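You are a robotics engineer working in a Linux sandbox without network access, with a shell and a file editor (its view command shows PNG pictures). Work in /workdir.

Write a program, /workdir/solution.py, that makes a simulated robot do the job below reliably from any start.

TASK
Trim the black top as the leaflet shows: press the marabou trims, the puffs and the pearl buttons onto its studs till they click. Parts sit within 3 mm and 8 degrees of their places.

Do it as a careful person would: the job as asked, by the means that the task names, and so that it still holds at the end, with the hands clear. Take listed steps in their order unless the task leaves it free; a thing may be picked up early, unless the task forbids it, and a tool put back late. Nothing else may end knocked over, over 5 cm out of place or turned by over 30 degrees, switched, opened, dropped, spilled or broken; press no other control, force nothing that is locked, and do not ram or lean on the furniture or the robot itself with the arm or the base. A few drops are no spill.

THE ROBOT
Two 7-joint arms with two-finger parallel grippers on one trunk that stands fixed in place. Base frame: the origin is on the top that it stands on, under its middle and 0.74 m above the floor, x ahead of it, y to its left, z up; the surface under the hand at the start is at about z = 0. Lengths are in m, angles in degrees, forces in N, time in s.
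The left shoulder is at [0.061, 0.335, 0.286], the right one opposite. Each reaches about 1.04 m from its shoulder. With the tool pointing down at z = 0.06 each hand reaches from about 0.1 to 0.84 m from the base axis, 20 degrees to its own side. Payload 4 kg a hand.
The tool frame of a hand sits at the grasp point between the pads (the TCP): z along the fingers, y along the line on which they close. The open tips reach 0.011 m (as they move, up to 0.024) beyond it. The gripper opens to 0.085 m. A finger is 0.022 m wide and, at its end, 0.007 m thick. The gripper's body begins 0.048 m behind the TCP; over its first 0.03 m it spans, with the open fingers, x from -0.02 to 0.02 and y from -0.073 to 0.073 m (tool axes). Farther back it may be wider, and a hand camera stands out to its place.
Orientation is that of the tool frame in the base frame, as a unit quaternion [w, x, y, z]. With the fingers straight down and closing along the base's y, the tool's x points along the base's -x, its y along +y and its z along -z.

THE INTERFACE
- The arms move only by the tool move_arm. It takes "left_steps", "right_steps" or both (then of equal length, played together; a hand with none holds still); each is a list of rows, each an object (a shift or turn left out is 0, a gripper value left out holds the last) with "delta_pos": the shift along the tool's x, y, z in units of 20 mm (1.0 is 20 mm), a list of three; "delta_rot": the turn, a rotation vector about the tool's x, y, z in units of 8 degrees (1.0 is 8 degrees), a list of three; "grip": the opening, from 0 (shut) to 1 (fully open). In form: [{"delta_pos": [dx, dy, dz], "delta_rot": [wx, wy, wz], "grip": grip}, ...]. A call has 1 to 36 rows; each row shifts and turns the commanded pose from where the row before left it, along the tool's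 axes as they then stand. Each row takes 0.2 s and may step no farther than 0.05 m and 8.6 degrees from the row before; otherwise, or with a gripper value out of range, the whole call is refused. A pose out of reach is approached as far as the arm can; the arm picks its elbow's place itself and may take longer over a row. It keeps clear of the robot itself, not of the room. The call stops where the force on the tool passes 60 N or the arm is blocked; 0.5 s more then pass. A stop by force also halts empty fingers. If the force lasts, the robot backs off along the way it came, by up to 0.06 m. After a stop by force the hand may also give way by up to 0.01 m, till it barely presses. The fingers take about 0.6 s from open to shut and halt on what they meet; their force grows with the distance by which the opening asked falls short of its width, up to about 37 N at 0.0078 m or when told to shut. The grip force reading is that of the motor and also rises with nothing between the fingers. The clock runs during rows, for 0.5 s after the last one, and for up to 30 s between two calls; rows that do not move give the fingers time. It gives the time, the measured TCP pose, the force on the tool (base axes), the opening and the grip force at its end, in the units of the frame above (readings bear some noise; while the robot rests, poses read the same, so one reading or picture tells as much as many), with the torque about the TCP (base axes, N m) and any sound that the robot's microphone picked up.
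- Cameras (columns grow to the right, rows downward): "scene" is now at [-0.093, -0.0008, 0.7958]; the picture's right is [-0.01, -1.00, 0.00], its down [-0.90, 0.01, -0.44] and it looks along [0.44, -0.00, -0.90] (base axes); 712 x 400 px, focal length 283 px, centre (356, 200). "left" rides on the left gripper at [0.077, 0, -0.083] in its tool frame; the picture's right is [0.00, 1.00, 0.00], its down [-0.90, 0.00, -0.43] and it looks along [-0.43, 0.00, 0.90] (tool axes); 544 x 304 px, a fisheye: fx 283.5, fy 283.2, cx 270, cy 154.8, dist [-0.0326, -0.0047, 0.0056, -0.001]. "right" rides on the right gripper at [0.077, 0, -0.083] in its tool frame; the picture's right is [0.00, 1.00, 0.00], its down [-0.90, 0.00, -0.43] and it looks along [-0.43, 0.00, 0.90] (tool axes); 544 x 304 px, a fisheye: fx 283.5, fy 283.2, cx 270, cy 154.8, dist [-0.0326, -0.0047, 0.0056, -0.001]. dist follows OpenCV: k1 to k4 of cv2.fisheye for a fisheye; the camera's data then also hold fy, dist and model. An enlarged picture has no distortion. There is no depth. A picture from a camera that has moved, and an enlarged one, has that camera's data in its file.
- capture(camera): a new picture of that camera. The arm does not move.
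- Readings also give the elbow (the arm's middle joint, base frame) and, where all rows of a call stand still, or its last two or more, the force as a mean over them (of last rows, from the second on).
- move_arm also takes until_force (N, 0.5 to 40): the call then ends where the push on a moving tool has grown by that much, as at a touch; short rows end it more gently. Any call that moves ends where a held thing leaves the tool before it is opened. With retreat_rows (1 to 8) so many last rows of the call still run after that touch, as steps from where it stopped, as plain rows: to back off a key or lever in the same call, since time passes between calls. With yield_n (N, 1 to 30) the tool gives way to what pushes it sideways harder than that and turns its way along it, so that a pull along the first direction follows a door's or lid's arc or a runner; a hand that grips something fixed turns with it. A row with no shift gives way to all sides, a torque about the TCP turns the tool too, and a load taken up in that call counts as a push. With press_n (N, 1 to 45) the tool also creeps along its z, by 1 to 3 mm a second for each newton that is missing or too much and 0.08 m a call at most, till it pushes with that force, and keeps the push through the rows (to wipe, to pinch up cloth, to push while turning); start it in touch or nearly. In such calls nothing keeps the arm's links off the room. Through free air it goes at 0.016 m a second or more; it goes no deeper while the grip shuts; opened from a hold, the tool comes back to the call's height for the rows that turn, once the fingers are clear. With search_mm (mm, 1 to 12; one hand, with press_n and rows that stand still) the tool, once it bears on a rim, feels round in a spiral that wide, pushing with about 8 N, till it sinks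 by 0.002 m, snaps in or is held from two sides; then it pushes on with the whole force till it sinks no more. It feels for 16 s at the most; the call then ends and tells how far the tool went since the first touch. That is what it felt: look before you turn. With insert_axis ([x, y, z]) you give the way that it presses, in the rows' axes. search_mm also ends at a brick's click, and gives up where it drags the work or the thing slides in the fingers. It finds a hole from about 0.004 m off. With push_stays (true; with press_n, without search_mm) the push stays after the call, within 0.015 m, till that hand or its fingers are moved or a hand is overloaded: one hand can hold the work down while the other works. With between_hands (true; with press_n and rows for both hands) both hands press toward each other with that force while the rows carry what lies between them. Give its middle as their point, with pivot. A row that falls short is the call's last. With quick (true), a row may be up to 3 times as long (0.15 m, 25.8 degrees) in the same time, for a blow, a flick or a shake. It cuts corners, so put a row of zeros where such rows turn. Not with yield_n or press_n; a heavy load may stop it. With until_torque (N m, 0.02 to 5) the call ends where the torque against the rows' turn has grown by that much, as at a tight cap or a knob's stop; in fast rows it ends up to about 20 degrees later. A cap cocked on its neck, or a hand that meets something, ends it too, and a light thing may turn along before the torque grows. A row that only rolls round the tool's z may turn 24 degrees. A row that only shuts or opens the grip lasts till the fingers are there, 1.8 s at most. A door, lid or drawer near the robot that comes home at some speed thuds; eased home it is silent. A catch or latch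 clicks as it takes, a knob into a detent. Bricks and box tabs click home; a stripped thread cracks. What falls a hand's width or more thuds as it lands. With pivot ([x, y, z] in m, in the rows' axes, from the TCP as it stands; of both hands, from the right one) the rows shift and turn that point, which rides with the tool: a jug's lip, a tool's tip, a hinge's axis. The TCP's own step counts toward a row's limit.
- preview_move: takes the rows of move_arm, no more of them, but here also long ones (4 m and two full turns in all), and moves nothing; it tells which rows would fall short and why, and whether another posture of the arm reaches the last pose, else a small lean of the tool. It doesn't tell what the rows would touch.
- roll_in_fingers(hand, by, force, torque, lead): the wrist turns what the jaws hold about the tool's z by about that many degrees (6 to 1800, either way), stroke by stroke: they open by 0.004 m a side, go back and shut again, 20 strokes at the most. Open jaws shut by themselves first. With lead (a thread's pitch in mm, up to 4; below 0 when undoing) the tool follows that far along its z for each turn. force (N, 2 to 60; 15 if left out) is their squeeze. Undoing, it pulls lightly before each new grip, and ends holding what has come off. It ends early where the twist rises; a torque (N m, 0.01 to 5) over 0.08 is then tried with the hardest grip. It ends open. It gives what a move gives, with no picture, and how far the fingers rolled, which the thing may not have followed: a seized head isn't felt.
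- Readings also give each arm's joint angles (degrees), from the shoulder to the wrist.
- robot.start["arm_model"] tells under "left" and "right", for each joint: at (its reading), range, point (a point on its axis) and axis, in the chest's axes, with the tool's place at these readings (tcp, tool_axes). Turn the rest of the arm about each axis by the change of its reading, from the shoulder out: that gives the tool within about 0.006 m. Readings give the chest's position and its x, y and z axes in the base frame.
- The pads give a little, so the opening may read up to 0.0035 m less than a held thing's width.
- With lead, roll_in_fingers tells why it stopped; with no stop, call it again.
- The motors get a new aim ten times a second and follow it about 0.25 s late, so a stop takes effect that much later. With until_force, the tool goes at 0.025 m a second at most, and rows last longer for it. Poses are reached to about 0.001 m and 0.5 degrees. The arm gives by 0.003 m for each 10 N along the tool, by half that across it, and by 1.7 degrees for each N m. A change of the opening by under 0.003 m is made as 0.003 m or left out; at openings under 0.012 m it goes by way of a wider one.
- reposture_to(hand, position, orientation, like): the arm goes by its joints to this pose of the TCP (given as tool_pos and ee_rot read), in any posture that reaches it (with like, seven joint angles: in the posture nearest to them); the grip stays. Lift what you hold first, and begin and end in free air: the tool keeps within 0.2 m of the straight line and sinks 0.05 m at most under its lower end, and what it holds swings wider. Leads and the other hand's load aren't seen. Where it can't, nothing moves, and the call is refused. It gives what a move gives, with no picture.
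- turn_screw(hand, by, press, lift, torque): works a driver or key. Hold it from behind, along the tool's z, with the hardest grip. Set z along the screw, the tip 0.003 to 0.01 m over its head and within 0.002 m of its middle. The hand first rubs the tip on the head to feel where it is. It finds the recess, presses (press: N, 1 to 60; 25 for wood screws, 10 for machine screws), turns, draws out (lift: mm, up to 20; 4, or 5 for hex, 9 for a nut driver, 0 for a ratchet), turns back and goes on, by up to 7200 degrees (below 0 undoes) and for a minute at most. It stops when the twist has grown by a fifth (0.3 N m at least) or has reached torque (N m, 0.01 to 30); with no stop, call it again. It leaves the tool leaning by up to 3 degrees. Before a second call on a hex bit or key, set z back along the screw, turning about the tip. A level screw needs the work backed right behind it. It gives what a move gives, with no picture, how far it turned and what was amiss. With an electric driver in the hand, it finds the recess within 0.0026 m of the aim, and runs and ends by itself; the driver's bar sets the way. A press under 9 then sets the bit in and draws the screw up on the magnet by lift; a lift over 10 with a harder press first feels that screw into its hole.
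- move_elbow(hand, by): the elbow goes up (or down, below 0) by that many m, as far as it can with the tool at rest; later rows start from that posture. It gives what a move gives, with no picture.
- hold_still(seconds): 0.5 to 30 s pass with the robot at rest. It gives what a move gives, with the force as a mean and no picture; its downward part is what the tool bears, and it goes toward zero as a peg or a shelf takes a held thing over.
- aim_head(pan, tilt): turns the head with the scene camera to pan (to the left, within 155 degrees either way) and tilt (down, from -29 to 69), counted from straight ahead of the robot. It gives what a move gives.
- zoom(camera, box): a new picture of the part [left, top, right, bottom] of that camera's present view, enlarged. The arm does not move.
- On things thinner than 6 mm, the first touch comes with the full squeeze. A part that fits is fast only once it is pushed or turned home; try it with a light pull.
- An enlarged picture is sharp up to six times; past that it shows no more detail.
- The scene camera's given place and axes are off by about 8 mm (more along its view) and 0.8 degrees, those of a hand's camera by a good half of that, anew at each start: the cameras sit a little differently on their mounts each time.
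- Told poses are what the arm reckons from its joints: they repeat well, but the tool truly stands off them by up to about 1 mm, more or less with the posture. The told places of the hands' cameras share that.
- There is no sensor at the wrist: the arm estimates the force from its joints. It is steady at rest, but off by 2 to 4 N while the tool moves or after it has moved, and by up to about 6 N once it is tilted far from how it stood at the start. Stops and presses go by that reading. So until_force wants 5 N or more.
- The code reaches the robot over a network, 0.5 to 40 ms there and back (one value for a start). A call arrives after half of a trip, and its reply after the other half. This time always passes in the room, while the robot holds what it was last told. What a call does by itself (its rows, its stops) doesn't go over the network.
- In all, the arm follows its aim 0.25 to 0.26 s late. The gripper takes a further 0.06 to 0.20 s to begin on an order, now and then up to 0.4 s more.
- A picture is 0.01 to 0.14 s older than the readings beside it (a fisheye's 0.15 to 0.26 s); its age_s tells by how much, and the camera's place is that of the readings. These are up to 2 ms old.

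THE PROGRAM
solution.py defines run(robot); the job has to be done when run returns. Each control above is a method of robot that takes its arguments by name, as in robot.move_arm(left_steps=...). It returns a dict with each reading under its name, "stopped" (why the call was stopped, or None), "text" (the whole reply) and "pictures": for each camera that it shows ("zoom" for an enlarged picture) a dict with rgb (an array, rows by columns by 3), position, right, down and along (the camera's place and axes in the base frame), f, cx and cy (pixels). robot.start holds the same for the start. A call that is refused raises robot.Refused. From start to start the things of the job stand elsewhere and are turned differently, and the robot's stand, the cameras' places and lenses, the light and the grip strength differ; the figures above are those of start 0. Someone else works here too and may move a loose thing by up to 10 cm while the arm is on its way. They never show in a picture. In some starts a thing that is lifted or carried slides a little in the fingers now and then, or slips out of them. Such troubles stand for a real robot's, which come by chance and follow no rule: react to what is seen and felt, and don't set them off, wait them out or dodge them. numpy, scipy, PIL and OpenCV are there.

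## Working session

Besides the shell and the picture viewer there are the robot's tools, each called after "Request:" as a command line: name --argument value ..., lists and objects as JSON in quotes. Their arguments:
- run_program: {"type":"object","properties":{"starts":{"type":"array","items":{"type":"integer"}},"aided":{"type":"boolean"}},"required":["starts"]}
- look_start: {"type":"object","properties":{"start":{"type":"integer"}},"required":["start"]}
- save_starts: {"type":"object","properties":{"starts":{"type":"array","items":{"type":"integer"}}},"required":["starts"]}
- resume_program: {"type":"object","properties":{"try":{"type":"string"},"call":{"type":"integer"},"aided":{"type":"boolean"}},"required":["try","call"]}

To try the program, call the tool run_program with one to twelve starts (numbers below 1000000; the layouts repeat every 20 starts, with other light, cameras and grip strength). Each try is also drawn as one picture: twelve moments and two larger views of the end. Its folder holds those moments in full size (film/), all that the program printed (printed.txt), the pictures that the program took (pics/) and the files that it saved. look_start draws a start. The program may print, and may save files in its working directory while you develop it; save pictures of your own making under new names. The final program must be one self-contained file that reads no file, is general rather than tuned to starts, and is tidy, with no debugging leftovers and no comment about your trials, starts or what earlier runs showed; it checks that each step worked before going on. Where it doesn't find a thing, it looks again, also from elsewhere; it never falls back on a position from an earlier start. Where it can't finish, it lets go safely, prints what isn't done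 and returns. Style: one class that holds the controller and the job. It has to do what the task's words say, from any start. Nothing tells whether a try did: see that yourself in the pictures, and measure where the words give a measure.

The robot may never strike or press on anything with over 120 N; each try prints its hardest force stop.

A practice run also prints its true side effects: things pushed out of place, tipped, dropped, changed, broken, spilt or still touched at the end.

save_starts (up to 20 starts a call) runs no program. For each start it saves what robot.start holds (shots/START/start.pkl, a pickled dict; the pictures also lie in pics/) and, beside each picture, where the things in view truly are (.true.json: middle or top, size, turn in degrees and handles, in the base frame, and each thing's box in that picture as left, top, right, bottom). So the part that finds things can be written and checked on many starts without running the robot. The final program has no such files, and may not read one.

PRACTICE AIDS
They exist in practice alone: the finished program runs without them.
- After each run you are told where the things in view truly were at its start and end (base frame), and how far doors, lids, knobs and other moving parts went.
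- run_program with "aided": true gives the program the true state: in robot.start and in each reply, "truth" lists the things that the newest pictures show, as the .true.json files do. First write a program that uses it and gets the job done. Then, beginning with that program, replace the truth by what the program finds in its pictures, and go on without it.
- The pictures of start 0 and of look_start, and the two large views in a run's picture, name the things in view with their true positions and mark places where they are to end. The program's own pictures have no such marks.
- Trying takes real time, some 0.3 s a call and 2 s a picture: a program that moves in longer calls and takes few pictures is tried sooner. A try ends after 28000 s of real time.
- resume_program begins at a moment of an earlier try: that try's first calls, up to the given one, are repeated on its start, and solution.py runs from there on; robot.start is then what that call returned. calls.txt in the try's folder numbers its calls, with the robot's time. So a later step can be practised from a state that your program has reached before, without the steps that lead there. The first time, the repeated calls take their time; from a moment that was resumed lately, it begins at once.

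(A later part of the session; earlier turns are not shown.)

```bash
cd /workdir && cat src/3_see*
```

```text
    # ------------------------------------------------------------------ cameras

    def make_view(self, camera, picture):
        """A pinhole picture, with what is needed to measure in it."""
        return SimpleNamespace(
            camera=camera, rgb=picture["rgb"], position=np.array(picture["position"]), f=picture["f"],
            axes=np.column_stack([picture["right"], picture["down"], picture["along"]]),
            centre=np.array([picture["cx"], picture["cy"]]) - 0.5,
            tools={hand: (*self.pose(hand), self.gap(hand)) for hand in HANDS},
            joints={hand: self.joints(hand) for hand in HANDS})

    def look(self, camera, window=None):
        """A new picture; `window` is (left, top, right, bottom) in focal lengths from the centre."""
        if camera in HANDS:
            self.call("hold_still", seconds=0.5)  # a hand's picture lags behind the readings
        if window is None:
            return self.make_view(camera, self.robot.capture(camera=camera)["pictures"][camera])
        lens = self.robot.start["pictures"][camera]
        height, width = lens["rgb"].shape[:2]
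        box = np.clip(np.multiply(window, lens["f"]) + [lens["cx"], lens["cy"]] * 2, 0, [width, height] * 2)
        reply = self.robot.zoom(camera=camera, box=[int(edge) for edge in box])
        return self.make_view(camera, reply["pictures"]["zoom"])

    def scene_look(self, points):
        """An enlarged picture from the head that holds these points."""
        view = self.scene_view
        spread = (self.project(view, points) - view.centre) / view.f
        return self.look("scene", np.r_[spread.min(axis=0), spread.max(axis=0)])

    def camera_pose(self, view, mount=None):
        """The told pose of a camera, corrected for how it sits on its mount."""
        mount = self.mount[view.camera] if mount is None else mount
        return view.position + view.axes @ mount[:3], view.axes @ cv2.Rodrigues(mount[3:])[0]

    def project(self, view, points):
        position, axes = self.camera_pose(view)
        local = (points - position) @ axes
        return view.centre + view.f * local[..., :2] / np.maximum(local[..., 2:], 1e-3)

    def on_level(self, view, pixels, z, mount=None):
        """Where the rays through these pixels meet the level z."""
        position, axes = self.camera_pose(view, mount)
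        flat = (pixels - view.centre) / view.f
        rays = flat @ axes[:, :2].T + axes[:, 2]
        return position + rays * (z - position[2]) / np.minimum(rays[..., 2:], -1e-3)

    def sample(self, view, image, points):
        """The image's values at these points of the room; NaN outside it."""
        pixels = self.project(view, points).astype(np.float32)
        return cv2.remap(image, pixels, None, cv2.INTER_LINEAR, borderValue=(np.nan,) * 4)

    @staticmethod
    def brightness(view):
        return np.log(view.rgb.astype(np.float32).mean(axis=2) + 8)

    # ------------------------------------------------------------------ the board

    def from_board(self, points, z=0.0, board=None):
        """Points (x, y) of the board's frame in the base frame, at height z."""
        x, y, yaw = self.board if board is None else board
        return np.asarray(points) @ turn("z", yaw)[:, :2].T + [x, y, z]

    def board_grid(self, xs, ys, z=0.0):
        """A level grid of points along the board's axes."""
        return self.from_board(lattice(xs, ys)[..., :2], z)

    def to_board(self, points):
        return (points - [*self.board[:2], 0.0]) @ turn("z", self.board[2])

    def spot_top(self, view):
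        """The rough pose of the black top: a dark oblong with a light border."""
        cell = 0.005
        xs, ys = np.arange(-0.1, 0.85, cell), np.arange(-0.75, 0.75, cell)
        grid = lattice(xs, ys, STUD_Z)
        bright = self.sample(view, self.brightness(view), grid)
        bright = np.nan_to_num(bright, nan=float(np.nanmedian(bright)))
        span = np.arange(-48, 49) * cell
        best = (0.0, None)
        for yaw in range(-30, 31, 3):
            local = lattice(span, span)[..., :2] @ turn("z", yaw)[:2, :2]
            outside = np.max(np.abs(local - TOP_MIDDLE) - TOP_HALF, axis=-1)
            inner, border = outside < -0.005, (outside > 0.005) & (outside < 0.03)
            kernel = (border / border.sum() - inner / inner.sum()).astype(np.float32)
            contrast = cv2.filter2D(bright, -1, kernel)
            i, j = np.unravel_index(contrast.argmax(), contrast.shape)
            best = max(best, (contrast[i, j], (xs[i], ys[j], yaw)), key=lambda entry: entry[0])
        return np.array(best[1]) if best[0] > 0.5 else None

    def find_studs(self, view):
        """The pixels of the bright discs on the dark cloth."""
        cell = 0.0005
        xs, ys = np.arange(-0.17, 0.19, cell), np.arange(-0.22, 0.22, cell)
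        grid = self.board_grid(xs, ys, STUD_Z)
        bright = self.sample(view, cv2.GaussianBlur(self.brightness(view), (0, 0), 0.7), grid)
        unseen = np.isnan(bright)
        bright[unseen] = 0
        raised = bright - cv2.morphologyEx(bright, cv2.MORPH_OPEN, np.ones((37, 37), np.uint8))
        labels, _ = ndimage.label(raised > 0.4)
        found = []
        for index, box in enumerate(ndimage.find_objects(labels), 1):
            blob = labels[box] == index
            if not 18 < min(blob.shape) <= max(blob.shape) < 44 or ndimage.binary_dilation(unseen[box]).any():
                continue
            blob &= raised[box] > 0.55 * np.median(raised[box][blob])
            hull = cv2.convexHull(np.argwhere(blob).astype(np.float32))
            moments = cv2.moments(hull)
            radius = np.sqrt(moments["m00"] / np.pi)
            if abs(radius * cell / STUD_RADIUS - 1) > 0.25 or cv2.minEnclosingCircle(hull)[1] > 1.16 * radius:
                continue
            middle = np.array([moments["m10"], moments["m01"]]) / moments["m00"] + [box[0].start, box[1].start]
            found.append(self.from_board(middle * cell + [xs[0], ys[0]], STUD_Z))
        return self.project(view, np.array(found).reshape(-1, 3))

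    def match_studs(self, view, reach):
        """The pixels of the studs in view, and which studs they are; the board may be `reach` off."""
        pixels = self.find_studs(view)
        seen = self.on_level(view, pixels, STUD_Z)[:, :2]
        best = (0.0, np.zeros(len(seen), bool), np.zeros(len(seen), int))
        for twist in (0.0, -1.5, 1.5, -3.0, 3.0) if reach > 0.01 else (0.0,):
            offsets = seen[:, None] - self.from_board(STUDS, board=self.board + [0, 0, twist])[:, :2]
            for shift in offsets[np.linalg.norm(offsets, axis=2) < reach]:
                misses = np.linalg.norm(offsets - shift, axis=2)
                votes = np.maximum(1 - (misses.min(axis=1) / min(reach, 0.008)) ** 2, 0)
                if votes.sum() > best[0]:
                    best = (votes.sum(), votes > 0, misses.argmin(axis=1))
        return pixels[best[1]], best[2][best[1]]

    def fit_studs(self, sightings, free_mount=True, free_board=True):
        """Fits the board's pose and the camera's mount to studs; returns them and the scatter."""
        spread = np.r_[[0.008] * 3, [0.015] * 3] if free_mount else np.full(6, 1e-6)
        spread = np.r_[spread, [0.1, 0.1, 20.0] if free_board else [1e-6] * 3]
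        guess = np.r_[self.mount[sightings[0][0].camera], self.board]

        def misses(change):
            x = guess + change * spread
            return np.concatenate([
                (self.on_level(view, pixels, STUD_Z, x[:6]) - self.from_board(STUDS[which], STUD_Z, x[6:]))[:, :2]
                for view, pixels, which in sightings]).ravel()

        change = least_squares(lambda c: np.r_[misses(c) / 0.0008, c], np.zeros(9), loss="soft_l1").x
        fitted = guess + change * spread
        return fitted[:6], fitted[6:], np.sqrt(np.mean(misses(change) ** 2))

    def find_board(self):
        """Finds the board from the head, turning the head if it isn't in view."""
        view = self.make_view("scene", self.robot.start["pictures"]["scene"])
        for aim in (None, (0, 60), (25, 55), (-25, 55), (0, 45)):
            if aim:
                self.call("aim_head", pan=aim[0], tilt=aim[1])
                view = self.look("scene")
            self.scene_view, self.board = view, self.spot_top(view)
            if self.board is None:
                continue
            close = self.scene_look(self.from_board(STUDS * 1.4, STUD_Z))
            pixels, which = self.match_studs(close, 0.03)
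            if len(which) >= 9:
                self.board = self.fit_studs([(close, pixels, which)], free_mount=False)[1]
                return
        raise RuntimeError("the top's studs can't be found")

    def calibrate(self, hand):
        """Looks at the studs from several sides, to learn the board's pose and the camera's mount."""
        sightings = []
        for swivel in (-115, 0, 115, 60, -60):
            pos = self.from_board((0.0, -0.06 * np.sin(np.radians(swivel))), 0.19)
            q = self.posture(hand, pos, pointing_down(heading(pos - self.arms[hand].shoulder) + swivel))
            if q is None or not self.attempt(self.swing, hand, q):
                continue
            view = self.look(hand, WIDE)
            pixels, which = self.match_studs(view, 0.04)
            if len(which) >= 6:
                sightings.append((view, pixels, which))
            if len(sightings) >= 3:
                mount, board, scatter = self.fit_studs(sightings)
                self.note(f"{hand} camera fitted to the studs within {scatter * 1000:.2f} mm")
                if scatter < 0.0015:
                    self.mount[hand], self.board = mount, board
                    return sightings
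        raise RuntimeError(f"the {hand} camera can't be fitted to the studs")

    def rest_posture(self, hand):
        """A posture well out to the hand's own side, as far as the wall allows."""
        side = 1 if hand == "left" else -1
        for bearing in range(55, -20, -5):
            pos = self.arms[hand].shoulder + turn("z", side * bearing) @ [0.33, 0, -0.05]
            q = self.posture(hand, pos, pointing_down(side * bearing))
            balls = np.vstack([self.arm_balls(hand, q)[1], self.hand_balls(*self.forward(hand, q)[:2], FULL_GAP)])
            if (self.room_clearance(balls[:, :3]) - balls[:, 3]).min() > 0.06:
                break
        return q

    def park(self, *hands):
        """Takes these arms to their rest, unless they are there."""
        for hand in hands:
            rest = self.rest_posture(hand)
            self.resting[hand] = self.robot_balls(hand, rest)
            if np.abs(self.joints(hand) - rest).max() > 0.03:
                self.swing(hand, rest)
```

```bash
cd /workdir && cat src/6_hand*
```

```text
    # ------------------------------------------------------------------ handling

    def held_part(self, hand, grasp):
        """Where the part in a hand is, by the tool's pose."""
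        pos, rot = self.pose(hand)
        facing = rot @ grasp.rot.T
        return Part(grasp.kind, pos - facing @ grasp.pos, heading(facing[:, 0]))

    def held_ends(self, hand, grasp):
        """How far each end of the part between the fingers lies from where it should; NaN where it isn't seen."""
        view, part = self.look(hand, CLOSE), self.held_part(hand, grasp)
        facing = turn("z", part.yaw)
        middle = part.pos + UP * KINDS[part.kind].waist
        along = (self.on_level(view, self.project(view, self.outline(part)), middle[2]) - middle) @ facing[:, 0]
        image = np.log(view.rgb.astype(np.float32) + 6) @ np.float32(CONTRAST[part.kind])
        outward = np.arange(-0.007, 0.0071, 0.0002)
        ends = []
        for end in (along.max(), along.min()):
            grid = lattice(end + np.sign(end) * outward, np.linspace(-0.003, 0.003, 25))
            profile = self.sample(view, image, grid @ facing.T + middle).mean(axis=1)
            fall = np.nan_to_num(-10 * ndimage.gaussian_filter1d(profile, 4, order=1, mode="nearest"))
            ends.append(np.sign(end) * outward[fall.argmax()] if fall.max() > 1.2 else np.nan)
        return np.array(ends)

    def holds(self, hand):
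        return self.gap(hand) > 0.008

    def ready(self, hand, gap, q):
        """Takes an empty hand to a posture with its fingers at a gap, and the other arm out of the way."""
        self.park(self.other(hand))
        self.set_gap(hand, gap)
        self.swing(hand, q)

    def withdraw(self, hand, distance=HOVER):
        """Draws a hand back along its fingers."""
        self.move(hand, *drawn_back(*self.pose(hand), distance))

    def let_go(self, hand, kind):
        self.set_gap(hand, 2 * KINDS[kind].radius + RELEASE)
        self.withdraw(hand)

    def lose(self, kind, how):
        """Notes that a part lies nobody knows where or which way up, and ends the step."""
        self.dropped.add(kind)
        self.astray = True
        raise RuntimeError(f"the {kind} {how}")

    def sight(self, hand, expected, reach=0.012):
        """A part as the hand above it sees it; as it was expected if it has gone astray or the picture can't tell."""
        expected.whole = 0.0
        self.note_parts(self.look(hand, CLOSE))
        unrefuted = expected in self.parts
        self.parts = [part for part in self.parts if part is not expected]
        for part in self.loose(expected.kind):
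            swivel = wrap(part.yaw - expected.yaw, 180) if KINDS[part.kind].half else 0.0
            if np.linalg.norm(part.pos - expected.pos) < reach and abs(swivel) < 1000 * reach:
                part.yaw = expected.yaw + swivel
                return part
        if self.astray:
            self.forget_glimpses()
        elif not unrefuted:
            raise RuntimeError(f"the {expected.kind} isn't seen where it lay")
        return expected

    def grip(self, hand, grasp, part, stop):
        """Goes down round a part and shuts the fingers; returns what went wrong, or None."""
        pos, rot = self.tool_at(grasp, stop)
        self.move(hand, *drawn_back(pos, rot, 0.035))
        if self.feel(hand, pos + UP * 0.003 * bool(grasp.roll), rot, 0.004) and (self.pose(hand)[0] - pos)[2] > 0.004:
            return "the fingers met something on their way round"
        in_view = part.tilt == 0 and rot[2, 0] > -0.5
        if in_view and not (np.abs(self.held_ends(hand, grasp)) < 0.004).any():
            return "the fingers aren't round"
        if grasp.roll:
            # The lower finger rises as it shuts, unless it bears on the table.
            self.feel(hand, pos - UP * 0.003, rot)
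        self.set_gap(hand, 0)
        if not self.holds(hand) or self.gap(hand) > 2 * KINDS[part.kind].radius + 0.004:
            return "the fingers didn't get"
        return None

    def note_miss(self, plan):
        """Keeps the plan's grip from being tried again."""
        self.misses.append((plan.hand, *self.tool_at(plan.grasp, np.r_[plan.part.pos, plan.pick.yaw])))

    def pick(self, plan):
        """Grips the plan's part; returns the stop at which it is held."""
        hand, grasp, kind = plan.hand, plan.grasp, plan.part.kind
        self.note_miss(plan)
        self.ready(hand, grasp.gap, plan.pick.hover)
        part = self.sight(hand, plan.part)
        if plan.part.tilt:
            part.pos = plan.part.pos
        stop = np.r_[part.pos, plan.pick.yaw + part.yaw - plan.part.yaw]
        if not self.fingers_fit(self.tool_at(grasp, stop), grasp.gap, part):
            raise RuntimeError(f"there is no room for the fingers beside the {kind}")
        trouble = self.grip(hand, grasp, part, stop)
        if trouble:
            self.set_gap(hand, grasp.gap)
            self.withdraw(hand)
            self.note_parts(self.look(hand, WIDE))
            raise RuntimeError(f"{trouble} the {kind}")
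        self.misses.pop()
        self.parts = [other for other in self.parts if other is not part]
        held = self.held_part(hand, grasp)
        return np.r_[held.pos[:2], stop[2], stop[3] + wrap(held.yaw - stop[3])]

    def check_hold(self, hand, grasp):
        """Ends the step, with the hand clear, if the part has slipped out of it."""
        if not self.holds(hand):
            self.withdraw(hand, 0.05)
            self.lose(grasp.kind, "has slipped out of the fingers")

    def carry(self, hand, grasp, poses):
        """Carries the held part through these poses, or sets it down where the arm is stopped."""
        if self.play(hand, self.rows(hand, poses)):
            self.call("hold_still", seconds=0.5)
            if self.holds(hand):
                self.set_down(hand, grasp, 0.06)
                self.lose(grasp.kind, "was set down where the arm was stopped")
        self.check_hold(hand, grasp)

    def set_down(self, hand, grasp, depth):
        """Lowers the held part till it stands, by `depth` at the most, and lets go of it."""
        pos, rot = self.pose(hand)
        self.feel(hand, pos - UP * depth, rot, 0.002)
        self.check_hold(hand, grasp)
        self.let_go(hand, grasp.kind)

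    def sight_studs(self, hand, place):
        """Where a place lies by the studs near it, as the hand above it sees them; from the side if they are hidden."""
        pos, rot = self.pose(hand)
        aside = rot[:, 1] * [1, 1, 0] * 0.025 * np.sign(rot[:, 1] @ (self.from_board((0, 0)) - pos))
        offsets, weights = [np.zeros(3)], [40.0]
        for again in (False, True):
            if again:
                self.move(hand, pos + aside, rot)
            view = self.look(hand, WIDE)
            pixels, which = self.match_studs(view, 0.005)
            expected = self.from_board(STUDS[which], STUD_Z)
            offsets += list(self.on_level(view, pixels, STUD_Z) - expected)
            weights += list(1 / (0.06 ** 2 + np.sum((expected - place.pos) ** 2, axis=1)))
            if sum(weights) > 180:
                break
        return place.pos + np.average(offsets, axis=0, weights=weights)

    def press(self, hand, force, **options):
        """Presses straight down, giving way sideways unless told otherwise."""
        options = options or {"yield_n": 3}
        self.play(hand, [{}] * 6, press_n=force, insert_axis=(self.pose(hand)[1].T @ -UP).tolist(), **options)

    def push_home(self, hand, pos, first):
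        """Presses ever harder till it clicks, as long as the tool stays near a position; then eases off."""
        for force in (*range(first, 46, 10), None):
            off = self.pose(hand)[0] - pos
            if self.fast or np.linalg.norm(off[:2]) > 0.006 or off[2] < -0.003:
                break
            if force:
                self.press(hand, force)
            else:
                self.move(hand, self.pose(hand)[0] - UP * 0.002, self.pose(hand)[1])
        self.press(hand, 5)

    def seat(self, hand, grasp, stop):
        """Feels the held part onto its studs and presses it; returns whether it sits on them, fast or not.

        A part that slides off a stud is set on again, a little against the way it slid.
        """
        pos, rot = self.tool_at(grasp, stop)
        self.fast = False
        aim = pos
        for _ in range(3):
            self.carry(hand, grasp, [(np.r_[aim[:2], self.pose(hand)[0][2]], rot)])
            if not self.feel(hand, aim + UP * 0.009, rot, 0.004):
                self.feel(hand, aim - UP * 0.005, rot)
            if self.holds(hand) and 0.0013 < (self.pose(hand)[0] - pos)[2] < 0.007:
                self.press(hand, 15, search_mm=4)
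            if self.holds(hand) and (self.pose(hand)[0] - pos)[2] < 0.007:
                self.push_home(hand, pos, 15)
            off = self.pose(hand)[0] - pos
            if self.fast or not self.holds(hand) or (off[2] < -0.002 and np.linalg.norm(off[:2]) < 0.005):
                return True
            self.carry(hand, grasp, [(self.pose(hand)[0] + UP * 0.012, rot), (pos + off * [1, 1, 0] + UP * 0.022, rot)])
            aim = aim - 0.0025 * off * [1, 1, 0] / np.linalg.norm(off[:2]).clip(0.002)
        return False

    def tamp(self, hand, grasp, stop):
        """Presses a part that sits on its studs with the shut finger tips."""
        pos, rot = self.tamping_pose(grasp, stop)
        here = self.pose(hand)[0]
        level = max(here[2], pos[2] + 0.008)
        self.move(hand, np.r_[here[:2], level], rot)
        self.set_gap(hand, 0)
        self.move(hand, np.r_[pos[:2], level], rot)
        self.feel(hand, pos - UP * 0.004, rot)
        if abs((self.pose(hand)[0] - pos)[2]) < 0.003:
            self.push_home(hand, pos, 25)

    def fasten(self, hand, grasp, place, stop, offset):
        """Fastens the part that is held above a place, `offset` along it from the grasp; returns whether it let go."""
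        stop = np.r_[self.sight_studs(hand, place), stop[3]]
        if not self.seat(hand, grasp, stop - np.r_[turn("z", stop[3])[:, 0] * offset, 0]):
            return False
        if self.holds(hand):
            self.set_gap(hand, 2 * KINDS[grasp.kind].radius + RELEASE)
        if not self.fast:
            self.tamp(hand, grasp, stop)
        self.withdraw(hand)
        if not self.fast:
            self.lose(grasp.kind, "hasn't clicked")
        self.placed.append(place)
        return True

    def carry_out(self, plan):
        """Takes a part to the plan's target: onto its studs, or to a spot of the table."""
        hand, grasp, target = plan.hand, plan.grasp, plan.target
        start, end = self.pick(plan), np.r_[target.pos, plan.put.yaw]
        ends = self.held_ends(hand, grasp) if target in self.places else [0.0]
        stops = self.route(hand, self.joints(hand), grasp, start, end, 0.6 * plan.keep)
        if not stops or not np.isfinite(ends).any():
            self.note_miss(plan)
            self.let_go(hand, grasp.kind)
            self.parts.append(plan.part)
            raise RuntimeError(f"the {grasp.kind} can't be carried in this grip")
        self.carry(hand, grasp, self.way(grasp, stops))
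        if target in self.places:
            if self.fasten(hand, grasp, target, end, np.nanmean(ends)):
                return
            self.note(f"the {grasp.kind} won't go on, and goes back for a new grip")
            self.carry(hand, grasp, self.way(grasp, [np.r_[self.held_part(hand, grasp).pos, end[3]]] + stops[:0:-1]))
            self.dropped.add(grasp.kind)
            target = replace(plan.part, tilt=None)
        self.set_down(hand, grasp, stops[-1][2] + 0.001)
        self.parts.append(replace(target, tilt=0.0 if target.tilt == 0 else None))
        self.astray = False
```

```bash
cd /workdir && cat src/8_job*
```

```text
    # ------------------------------------------------------------------ the job

    def get_bearings(self):
        """Measures the board, the cameras, the leaflet and the walls."""
        self.find_board()
        self.guess_room()
        self.park(*HANDS)
        boards = []
        for hand in HANDS:
            self.calibrate(hand)
            boards.append(self.board)
            self.park(hand)
        self.board = np.mean(boards, axis=0)
        self.guess_room()
        self.measure_room()
        self.places = [Part(kind, self.from_board(spot, SEAT_Z), self.board[2] + 90)
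                       for kind, spots in PLACES.items() for spot in spots]

    def advance(self, place):
        """Does the next thing that is needed to get a part onto a place."""
        kind, self.reaching_behind = place.kind, False
        if self.astray or not self.loose(kind):
            self.survey()
            self.forget_glimpses()
            stray = self.find_stray(kind)
            self.astray = stray is not None
            if stray:
                return self.rescue(stray)
        if not self.loose(kind):
            self.search(kind)
        standing = [part for part in self.loose(kind) if part.tilt == 0]
        if standing:
            plan = self.make_plan(standing, place)
            return self.carry_out(plan) if plan else self.shove(standing[self.patience % len(standing)])
        if not self.loose(kind):
            self.patience -= 5
            raise RuntimeError(f"no loose {kind} can be found")
        return self.stand_up(max(self.loose(kind), key=lambda part: (part.tilt is not None, part.whole)))

    def recover(self, kind):
        """After a mishap: sets down what a hand still holds, lifts the hands clear and looks over the table."""
        for hand in HANDS:
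            pos, rot = self.pose(hand)
            if self.holds(hand) and self.state[hand + "_grip_force"] > 10:
                self.feel(hand, np.r_[pos[:2], TIP], rot, 0.002)
                self.let_go(hand, kind)
                self.dropped.add(kind)
                self.astray = True
            elif pos[2] < 0.08:
                self.withdraw(hand)
        self.survey()

    def fill(self, place):
        """Works at a place till a part has clicked onto it, or too much has gone wrong."""
        self.survey()
        self.before, self.misses, self.patience = self.overview, [], 12
        for _ in range(30):
            if not self.attempt(self.advance, place):
                self.attempt(self.recover, place.kind)
                self.patience -= 1
            if place in self.placed or self.patience <= 0:
                break

    def work(self):
        if self.attempt(self.get_bearings):
            for place in self.places:
                self.attempt(self.fill, place)
            self.attempt(self.park, *HANDS)
        missing = [kind for kind, spots in PLACES.items() for _ in spots]
        for place in self.placed:
            missing.remove(place.kind)
        print(f"Not done: {', '.join(missing)}." if missing else "All parts have clicked onto their studs.")
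```

```bash
cd /workdir && ls runs | tail -20; cat runs/043_start123/printed.txt; grep -n "" runs/043_start123/calls.txt | sed -n '1,5p'; wc -l runs/043_start123/calls.txt; cat dev/aid_15.py; cat dev/aid_8.py; cat dev/aid_7.py
```

```text
040_start7
041_start1
041_start12
041_start2
041_start7
042_start2
043_start112
043_start113
043_start114
043_start115
043_start116
043_start117
043_start118
043_start119
043_start120
043_start121
043_start122
043_start123
044_start123
045_start123
[  38.6 s] left camera fitted to the studs within 0.12 mm
[  67.9 s] right camera fitted to the studs within 0.11 mm
[ 364.0 s] the fingers aren't round the white trim
[ 396.3 s] the white trim has slipped out of the fingers
[ 602.8 s] row 1 steps farther than a row can; nothing moved
All parts have clicked onto their studs.
1:1 0.1 s zoom
2:2 8.0 s reposture_to
3:3 15.9 s reposture_to
4:4 22.4 s reposture_to
5:5 23.4 s hold_still
516 runs/043_start123/calls.txt
def run(robot):
    s=robot.start; print({k:s[k] for k in s if k.startswith('right')}, s['text'][-400:])
def run(robot):
    t=instrument(robot)
    try: t.work()
    except Exception: print(traceback.format_exc())
    t.save()
import traceback
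def instrument(robot):
    t=TopTrimmer(robot); np.set_printoptions(precision=4,suppress=True,linewidth=200)
    log=[]; ol=t.look; oc=t.call; oz=robot.zoom; last={}
    class R:
        def __getattr__(s,k): return getattr(robot,k)
        def zoom(s,**a): r=oz(**a); last['truth']=r.get('truth'); return r
    t.robot=R(); t.log=log; t.last=last
    def look(c,w=None):
        v=ol(c,w); log.append(dict(vars(v),truth=last.get('truth'),t=t.state['t'],parts=[dict(vars(p)) for p in t.parts],placed=[dict(vars(p)) for p in t.placed]))
        if c in HANDS:
            p,R_=t.pose(c)
            for x in last.get('truth') or []:
                d=R_.T@(np.array(x['centre'])-p)
                if np.linalg.norm(d)<0.06 and 'top' not in x['name'][-4:]: print(f"      #{len(log)-1} truth {x['name'][-6:]} {x['centre']} in tool {(d*1000).round()} yaw {x['yaw']} tilt {x['tilt']} z {x['foot_top_z']}")
        return v
    def call(k,**a):
        r=oc(k,**a); extra=[l[:150] for l in r['text'].split('\n') if not any(l.startswith(k) for k in('left','right','t:','chest','head','stops so','heard: snap','pictures')) and 'force on the tool changed' not in l and l.strip()]
        if extra and k!='reposture_to' or r['stopped'] and 'changed' not in r['stopped']: print('      !',k,r['t'],extra)
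        return r
    t.look=look; t.call=call
    def wrap_(name,before=None,after=None):
        f=getattr(t,name)
        def g(*a,**k):
            if before: before(*a,**k)
            r=f(*a,**k)
            if after: after(r,*a,**k)
            return r
        setattr(t,name,g)
    def ang(g): return Rotation.from_matrix(pointing_down(0).T@g.rot).as_euler('YXZ',degrees=True).round()[:2]
    wrap_('carry_out',lambda P: t.note(f"plan: #{len(log)} {P.part.kind} {P.part.pos} yaw {P.part.yaw:.0f} tilt {P.part.tilt} -> {P.target.pos} {'PLACE' if P.target in t.places else 'spot'} {P.hand} {ang(P.grasp)} along {P.grasp.pos[0]:.3f} keep {P.keep}"))
    wrap_("turn_over",lambda P: t.note(f"turn: #{len(log)} {P.part.kind} {P.part.pos} yaw {P.part.yaw:.0f} tilt {P.part.tilt} swing {P.swing} {P.hand} {ang(P.grasp)}"))
    wrap_('press',None,lambda r,h,f,**o: t.note(f"press {f} {o or ''}: {t.pose(h)[0]} F {t.state[h+'_wrist_force']} gap {t.gap(h)} fast {t.fast} {[l[7:30] for l in t.state['text'].splitlines() if l.startswith('heard')]}"))
    wrap_("held_ends",None,lambda r,v,p: t.note(f"ends {(r*1000).round(1)}"))
    wrap_('sight_studs',None,lambda r,h,p: t.note(f"studs {((r-p.pos)*1000).round(1)}"))
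    wrap_('seat',None,lambda r,h,g,s: t.note(f"seat {g.kind} {r} off {((t.pose(h)[0]-t.tool_at(g,s)[0])*1000).round(1)}"))
    wrap_('move',None,lambda r,h,p,R,step=0,**o: o.get('until_force') and r and t.note(f"touch {((t.pose(h)[0]-p)*1000).round(1)} F {t.state[h+'_wrist_force']}"))
    wrap_('match_shape',None,lambda r,k,g,l: len(l)==1 and setattr(t,'score',r[0]))
    wrap_('tamp',lambda *a: t.note('TAMP'))
    wrap_('find_stray',None,lambda r,k: t.note(f"stray #{len(log)} {k} score {getattr(t,'score',0):.2f} {r}"))
    wrap_('search',lambda k: t.note(f"search #{len(log)} {k}"))
    t.wrap_=wrap_
    on=t.note
    def note(x):
        on(x)
        if isinstance(x,Exception) and not isinstance(x,RuntimeError): print('CRASH',traceback.format_exc())
    t.note=note
    wrap_('touch_top',None,lambda r,h,s,R: t.note(f"TOP {r*1000:.1f}"))
    wrap_('grip',None,lambda r,h,*a: t.note(f"grip {r} gap {t.gap(h)} force {t.state[h+'_grip_force']}"))
    def save():
        pickle.dump(dict(views=log,board=t.board,mount=t.mount,room=vars(t.room) if t.room else None),open('data.pkl','wb'))
        print(' '*2450+'.')
    t.save=save
    return t
```

```bash
cd /workdir && cat src/4_parts*
```

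```text
    # ------------------------------------------------------------------ the room

    def guess_room(self):
        """Until they are measured, the leaflet and the walls are taken to be close round the board."""
        leaflet = self.from_board((BOARD_MIDDLE[0] + BOARD_HALF[0] + LEAFLET_FOOT[0] + 0.01, 0.0))
        self.room = SimpleNamespace(leaflet=np.r_[leaflet[:2], self.board[2]],
                                    back=leaflet[0] + LEAFLET_FOOT[0], left=leaflet[1] + 0.6)

    def measure_leaflet(self, view):
        """Fits the light face of the leaflet to the picture by its top and side edges."""
        slope = LEAFLET_RIDGE - LEAFLET_FOOT * [-1, 1, 1]
        sides = [(LEAFLET_RIDGE * [1, side, 1] - share * slope, [0, side, 0])
                 for side in (-1, 1) for share in np.linspace(0.05, 0.9, 14)]
        ridge = [(LEAFLET_RIDGE * [1, share, 1], slope / np.linalg.norm(slope)) for share in np.linspace(-1, 1, 20)]
        edge, outward = (np.array(column, float) for column in zip(*sides, *ridge))
        bright = cv2.GaussianBlur(self.brightness(view), (0, 0), 1.0)
        x, y, yaw = self.room.leaflet
        shifts = np.array(list(itertools.product(np.arange(-0.03, 0.04, 0.002), np.arange(-0.06, 0.06, 0.002), [0])))
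        best = (0.0, self.room.leaflet)
        for twist in yaw + np.arange(-6, 7):
            inner, outer = (self.sample(view, bright, (edge + step * outward) @ turn("z", twist).T
                                        + [x, y, 0] + shifts[:, None]) for step in (-0.002, 0.002))
            score = np.clip(np.nan_to_num(inner - outer), -0.05, 0.2).mean(axis=1)
            if score.max() > best[0]:
                best = (score.max(), np.r_[shifts[score.argmax(), :2] + [x, y], twist])
        self.room.leaflet = best[1]

    def measure_walls(self, views):
        """The walls stand where the table's colour ends, behind the leaflet and to the left."""
        x, y, _ = self.room.leaflet
        across = np.arange(0.26, 0.55, 0.005)
        scans = {"back": (x + np.arange(0.03, 0.2, 0.002), np.r_[y - across, y + across], (0, 1, 2)),
                 "left": (y + np.arange(0.45, 0.8, 0.002), np.arange(x - 0.4, x + 0.05, 0.005), (1, 0, 2))}
        for wall, (out, along, order) in scans.items():
            grid = lattice(out, along)[..., order]
            tints = []
            for view in views:
                tint = self.tints(view)[1]
                tint[self.robot_mask(view) | self.leaflet_mask(view)] = np.nan
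                tints.append(self.sample(view, tint, grid))
            tint = np.hstack(tints)
            rise = tint[6:] - tint[:-6]
            rise = np.clip(np.nan_to_num(rise), -0.15, 0.15).sum(axis=1) / np.maximum(np.isfinite(rise).sum(axis=1), 20)
            if rise.max() > 0.03:
                top = np.maximum(rise - 0.7 * rise.max(), 0) * (np.abs(np.arange(len(rise)) - rise.argmax()) < 8)
                setattr(self.room, wall, np.average(out[3:-3], weights=top))

    def measure_room(self):
        """With both arms at rest: fits the head's camera to the studs, then finds leaflet and walls."""
        self.call("aim_head", pan=float(heading(self.board[:2] - self.scene_view.position[:2]) / 2), tilt=62)
        self.scene_view = self.look("scene")
        view = self.scene_look(np.vstack([self.from_board(STUDS * 1.4, STUD_Z),
                                          self.from_board([(0.38, 0.25), (0.38, -0.25)], 0.28)]))
        pixels, which = self.match_studs(view, 0.04)
        if len(which) >= 9:
            self.mount["scene"] = self.fit_studs([(view, pixels, which)], free_board=False)[0]
        self.measure_leaflet(view)
        self.measure_walls(self.table_views())

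    def table_views(self):
        """Enlarged pictures from the head of the table's two halves, and of the board."""
        areas = [[(x, side * y) for x in (-0.32, 0.42) for y in (-0.03, 0.68)] for side in (1, -1)]
        return [self.scene_look(self.from_board(area)) for area in areas + [corners(BOARD_MIDDLE, BOARD_HALF + 0.04)]]

    # ------------------------------------------------------------------ the parts

    @staticmethod
    def tints(view):
        """Redness and blueness of each pixel, and its brightness."""
        blur = 1.2 if view.camera in HANDS else 0.9
        red, green, blue = np.log(cv2.GaussianBlur(view.rgb.astype(np.float32), (0, 0), blur) + 6).transpose(2, 0, 1)
        return red - green, blue - green, cv2.GaussianBlur(view.rgb.astype(np.float32).mean(axis=2), (0, 0), 0.6)

    def finger_blocks(self, pos, rot, gap):
        """Convex blocks that cover the fingers and the palm, as the hand's own camera sees them."""
        half = gap / 2
        shapes = [[(0.012, half, half + 0.009, 0.025), (0.012, half - 0.001, half + 0.012, -0.016)],
                  [(0.008, half + 0.004, half + 0.016, 0.016), (0.015, half + 0.002, half + 0.032, -0.012)],
                  [(0.02, half + 0.002, half + 0.042, -0.014), (0.021, 0.012, 0.078, -0.05)],
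                  [(0.022, 0.0, 0.078, -0.047), (0.04, 0.0, 0.06, -0.075)]]
        blocks = [np.array([(sign * x, y, z) for x, near, far, z in shape for y in (near, far) for sign in (-1, 1)])
                  for shape in shapes]
        return [block * [1, side, 1] @ rot.T + pos for block in blocks for side in (-1, 1)]

    def silhouette(self, view, blocks):
        """The pixels that these convex blocks cover."""
        mask = np.zeros(view.rgb.shape[:2], np.uint8)
        position, axes = self.camera_pose(view)
        for block in blocks:
            depth = (block - position) @ axes[:, 2] - 0.02
            ahead, behind = block[depth > 0], block[depth <= 0]
            if len(ahead):
                share = depth[depth > 0][:, None] / (depth[depth > 0][:, None] - depth[depth <= 0])
                cuts = ahead[:, None] + share[..., None] * (behind - ahead[:, None])
                pixels = self.project(view, np.vstack([ahead, cuts.reshape(-1, 3)]))
                cv2.fillConvexPoly(mask, cv2.convexHull(np.clip(pixels, -2e4, 2e4).round().astype(np.int32)), 1)
        return mask > 0

    def robot_mask(self, view):
        """The pixels in which the robot may be seen."""
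        blocks = [corners(PLATE_MIDDLE, PLATE_HALF + 0.005)]
        ring = np.array([(np.cos(a), np.sin(a), 0) for a in np.radians(np.arange(0, 360, 30))])
        posts = [(arm.shoulder * [1, 1, 0], arm.shoulder, 0.053) for arm in self.arms.values()]
        posts += MAST[:-1] if view.camera == "scene" else MAST
        blocks += [np.vstack([a + ring * radius, b + ring * radius]) for a, b, radius in posts]
        balls = []
        for hand, (pos, rot, gap) in view.tools.items():
            balls += self.arm_balls(hand, view.joints[hand])
            if hand == view.camera:
                blocks += self.finger_blocks(pos, rot, gap)
            else:
                balls.append(self.hand_balls(pos, rot, gap) + [0, 0, 0, 0.01])
        for ball in np.vstack(balls):
            ray = ball[:3] - view.position
            facing = Rotation.align_vectors([ray / np.linalg.norm(ray)], [UP])[0].as_matrix()
            blocks.append(ball[:3] + ring @ facing.T * ball[3] * 1.1)
        return self.silhouette(view, blocks)

    def leaflet_mask(self, view):
        """The pixels in which the leaflet may be seen."""
        x, y, yaw = self.room.leaflet
        wedge = np.vstack([corners(0, LEAFLET_FOOT + 0.004), LEAFLET_RIDGE * [1, 1.02, 1.02],
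                           LEAFLET_RIDGE * [1, -1.02, 1.02]])
        return self.silhouette(view, [wedge @ turn("z", yaw).T + [x, y, 0]])

    def board_mask(self, view):
        """The pixels in which the board, its wooden base or its two brackets may be seen."""
        boxes = [corners(np.r_[BOARD_MIDDLE, BOARD_Z / 2], np.r_[BOARD_HALF + 0.003, BOARD_Z / 2]),
                 corners(BASE_MIDDLE, BASE_HALF + [0.001, 0.001, 0])]
        boxes += [corners(BRACKET_MIDDLE * [1, side, 1], BRACKET_HALF + 0.002) for side in (-1, 1)]
        return self.silhouette(view, [self.from_board(box[:, :2]) + box * UP for box in boxes])

    def on_table(self, points, margin=0.0):
        """Whether these points lie over the table."""
        local = self.to_board(points)
        return ((points[..., 0] < self.room.back - margin) & (points[..., 1] < self.room.left - margin)
                & (local[..., 0] > TABLE_FRONT + margin) & (local[..., 1] > TABLE_RIGHT + margin))

    def read_colours(self, view):
        """Adds to a view the pixels of each kind, those foreign to the job, and all that don't show the table."""
        if hasattr(view, "masks"):
            return
        red, blue, bright = self.tints(view)
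        spots = self.on_level(view, np.indices(bright.shape)[::-1].transpose(1, 2, 0), 0.0)
        view.foreign = self.robot_mask(view) | ~self.on_table(spots, 0.003)
        view.hidden = view.foreign | self.leaflet_mask(view) | self.board_mask(view)
        bare = ~view.hidden & self.on_table(spots, 0.02)
        if bare.mean() > 0.05 or view.camera not in self.table_tint:
            bare &= bright > 0.6 * np.percentile(bright[bare], 80)
            self.table_tint[view.camera] = [np.median(channel[bare]) for channel in (red, blue, bright)]
        table_red, table_blue, table_bright = self.table_tint[view.camera]
        ground = cv2.medianBlur(bright.astype(np.uint8), 41)
        far = np.linalg.norm(spots - view.position, axis=2) > 0.24
        pearl = (bright > 1.12 * ground) & far
        red, blue, bright = red - table_red, blue - table_blue, bright / table_bright
        gold = (blue - red < np.where(far, -0.12, -0.2)) & (blue < -0.08) & (bright > 0.1)
        pearl &= view.hidden | ndimage.binary_dilation(gold & ~view.hidden, iterations=10)
        dark = bright < (0.25 if view.camera in HANDS else 0.33)
        view.masks = {"button": gold | (pearl & ndimage.binary_dilation(gold, iterations=10)),
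                      "white trim": (blue - red > 0.06) & (red < 0.06) & (bright > 0.42),
                      "black trim": dark & (red < 0.12) & (blue > -0.1),
                      "puff": (red > 0.2) & (blue > 0.1)}

    @staticmethod
    def outline(part):
        """Points on a part's convex shape."""
        shape = KINDS[part.kind]
        angles = np.radians(np.arange(7.5, 360, 15))
        points = np.array([(radius * np.cos(a) + np.sign(np.cos(a)) * shape.half, radius * np.sin(a), z)
                           for radius, z in shape.outline for a in angles])
        return points @ turn("z", part.yaw).T + part.pos

    def fit_part(self, view, kind, blob):
        """The part on the table whose outline matches a blob, or None."""
        pixels = np.argwhere(blob)[:, ::-1]
        hull = cv2.convexHull(pixels.astype(np.float32))[:, 0]
        flat = self.on_level(view, hull, KINDS[kind].waist)
        middle, (length, width), angle = cv2.minAreaRect(flat[:, :2].astype(np.float32))
        guess = np.r_[middle, np.radians(angle + 90 * (width > length))]
        angles = np.radians(np.arange(0, 360, 10))
        ways = np.column_stack([np.cos(angles), np.sin(angles)])
        outermost = hull[(hull @ ways.T).argmax(axis=0)]
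        unsure = ndimage.binary_dilation(view.hidden, iterations=3, border_value=1)
        free = ~unsure[tuple(outermost[:, ::-1].astype(int).T)]
        if free.mean() < 0.4:
            return None
        ways, extent = ways[free], (outermost * ways).sum(axis=1)[free] + 0.5
        shape = self.outline(Part(kind, np.zeros(3)))
        pixel = np.linalg.norm(flat.mean(axis=0) - view.position) / view.f

        def misses(x):
            points = shape @ cv2.Rodrigues(UP * x[2])[0].T + [x[0], x[1], 0.0]
            reach = (self.project(view, points) @ ways.T).max(axis=0)
            return np.r_[(reach - extent) * pixel, 2e-3 * (x[2] - guess[2])]

        fit = least_squares(misses, guess, loss="soft_l1", f_scale=0.001, x_scale=[1, 1, 20])
        misfit = np.sqrt(np.mean(fit.fun ** 2))
        allowed = pixel + (0.003 if kind in self.dropped else 0.0012)
        if misfit > allowed or len(pixels) < {"button": 0.0, "puff": 0.55}.get(kind, 0.7) * cv2.contourArea(hull):
            return None
        return Part(kind, np.r_[fit.x[:2], 0.0], np.degrees(fit.x[2]) if KINDS[kind].half else 0.0, free.mean())

    @staticmethod
    def match_shape(kind, grid, layers):
        """The best score of a part's shape on maps over a grid, and the part that has it.

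        A layer is a map, a band of distances outward from the part's edge, and the weight of the map's mean there.
        """
        shape, step = KINDS[kind], grid[1, 0] - grid[0, 0]
        count = int((shape.half + shape.radius + 0.006) / np.linalg.norm(step))
        span = np.arange(-count, count + 1) * np.linalg.norm(step)
        matches = []
        for yaw in range(0, 180, 3) if shape.half else (0,):
            reach = turn("z", yaw)[:, 0] * shape.half
            outward = to_segment(lattice(span, span), -reach, reach) - shape.radius
            score = 0.0
            for image, near, far, weight in layers:
                band = (outward > near) & (outward < far)
                score = score + cv2.filter2D(np.float32(image), -1, np.float32(band * weight / band.sum()))
            matches.append((score.max(), Part(kind, grid.reshape(-1, 3)[score.argmax()].copy(), heading(step) + yaw)))
        return max(matches, key=lambda match: match[0])

    def split_blob(self, view, kind, blob, middle):
        """The parts that make up a blob, if it is one of several that touch."""
        span = np.arange(-0.13, 0.13, 0.0012)
        grid = middle + lattice(span, span)
        left = np.nan_to_num(self.sample(view, np.float32(blob), grid))
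        area, parts = left.sum(), []
        while len(parts) < 3 and left.sum() > 0.25 * area:
            score, part = self.match_shape(kind, grid, [(left, -1, -0.001, 1), (left, 0.002, 0.006, -0.5)])
            if score < 0.65:
                break
            parts.append(replace(part, pos=part.pos * [1, 1, 0], whole=0.75))
            left[self.part_clearance(grid, parts[-1]) < 0.002] = 0
        return parts if len(parts) > 1 and left.sum() < 0.25 * area else []

    def find_parts(self, view):
        """The parts in a picture that lie on the table."""
        self.read_colours(view)
        found = []
        for kind, mask in view.masks.items():
            shape = KINDS[kind]
            tidy, span = (cv2.MORPH_CLOSE, 5) if kind == "button" else (cv2.MORPH_OPEN, 3)
            mask = cv2.morphologyEx(np.uint8(mask & ~view.hidden), tidy, np.ones((span, span), np.uint8))
            if kind == "black trim" and kind in self.dropped:
                # The bright sockets of one that has toppled would cut off its ends.
                mask = cv2.morphologyEx(mask, cv2.MORPH_CLOSE, np.ones((13, 13), np.uint8))
            labels, _ = ndimage.label(mask, np.ones((3, 3)))
            for index, box in enumerate(ndimage.find_objects(labels), 1):
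                pixel = np.array([(side.start + side.stop) / 2 for side in box[::-1]])
                middle = self.on_level(view, pixel, shape.waist)
                size = np.hypot(*labels[box].shape) * np.linalg.norm(middle - view.position) / view.f
                if 0.4 < size / (2 * shape.radius + 2 * shape.half) < 3.5:
                    part = self.fit_part(view, kind, labels == index)
                    found += [part] if part else self.split_blob(view, kind, labels == index, middle)
        return found

    def shows(self, view, points):
        """Whether a picture shows these points near the table."""
        self.read_colours(view)
        ahead = (points - view.position) @ view.axes[:, 2] > 0.02
        return ahead & (self.sample(view, np.float32(view.hidden), points[None])[0] < 0.5) if len(points) else ahead

    def out_of_sight(self, points):
        return ~np.any([self.shows(view, points) for view in self.overview], axis=0)

    def is_gone(self, view, part):
        """Whether a picture shows the spot where a part lay, and little of its colour there."""
        outline = self.outline(part)
        if self.shows(view, outline).mean() < 0.75:
            return False
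        return view.masks[part.kind][self.silhouette(view, [outline]) & ~view.hidden].mean() < KINDS[part.kind].cover

    def note_parts(self, view):
        """Brings the list of loose parts up to date with a picture."""
        standing = [part for part in self.parts if part.tilt == 0]
        self.parts = [part for part in self.parts if not self.is_gone(view, part)]
        for part in self.find_parts(view):
            if part.kind in self.dropped and not any(
                    other.kind == part.kind and np.linalg.norm(other.pos - part.pos) < 0.008 for other in standing):
                part.tilt = None
            twins = [other for other in self.loose(part.kind) if self.part_clearance(part.pos, other) < 0.004]
            if all(part.whole > min(other.whole, 0.7) for other in twins):
                self.parts = [other for other in self.parts if other not in twins] + [part]

    def loose(self, kind):
        return [part for part in self.parts if part.kind == kind]

    def survey(self):
        """Looks over the table from the head, with both arms out of the way."""
        self.park(*HANDS)
        self.overview = self.table_views()
        for view in self.overview:
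            self.note_parts(view)

    def peer_at(self, spot, distance):
        """A picture of a spot of the table from a hand's camera, or None if none gets a sight of it."""
        for pitch, hand in itertools.product((10, 30, -15), self.nearer_hands(spot)):
            options = []
            for yaw in range(0, 360, 30):
                rot = pointing_down(yaw, pitch)
                eye = spot - rot @ [-0.2, 0, 1] * distance
                q = self.posture(hand, eye - rot @ HAND_CAMERA, rot)
                if q is not None and self.room_clearance(np.linspace(spot, eye, 8)[1:]).min() > 0.01:
                    room = self.clearance(hand, q, self.gap(hand), self.resting[self.other(hand)])
                    options += [(abs(q[0]) + abs(q[6]), yaw, q)] if room > 0.03 and abs(q[0]) < 2.0 else []
            if options:
                self.park(self.other(hand))
                if self.attempt(self.swing, hand, min(options)[2]):
                    return self.look(hand, WIDE)
        return None

    def search(self, kind):
        """Looks for a part with the hands: where the head can't see, then all over the table from nearer by."""
        table = self.board_grid(np.arange(-0.39, 0.37, 0.03), np.arange(-0.57, 0.63, 0.03)).reshape(-1, 3)
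        table = table[self.on_table(table, 0.01) & (self.room_clearance(table) > 0.012)]
        table = table[self.off_board(table) > 0.015]
        around = [turn("z", side)[:, 0] * 0.015 for side in (0, 120, 240)]
        for cells, distance in ((table[self.out_of_sight(table)], 0.31), (table, 0.24)):
            while len(cells) and not self.loose(kind):
                crowd = (np.linalg.norm(cells[:, None] - cells, axis=2) < 0.08).sum(axis=1)
                spot = cells[(crowd / (np.linalg.norm(cells[:, :2] - self.board[:2], axis=1) + 0.05) ** 3).argmax()]
                view = self.peer_at(spot, distance)
                done = np.linalg.norm(cells - spot, axis=1) < 0.04
                if view:
                    self.note_parts(view)
                    done |= np.all([self.shows(view, cells + step) for step in around], axis=0)
                cells = cells[~done]

    def off_board(self, points):
        """How far these points lie outside the board, seen from above."""
        return beyond(np.abs(self.to_board(points)[..., :2] - BOARD_MIDDLE) - BOARD_HALF)
```

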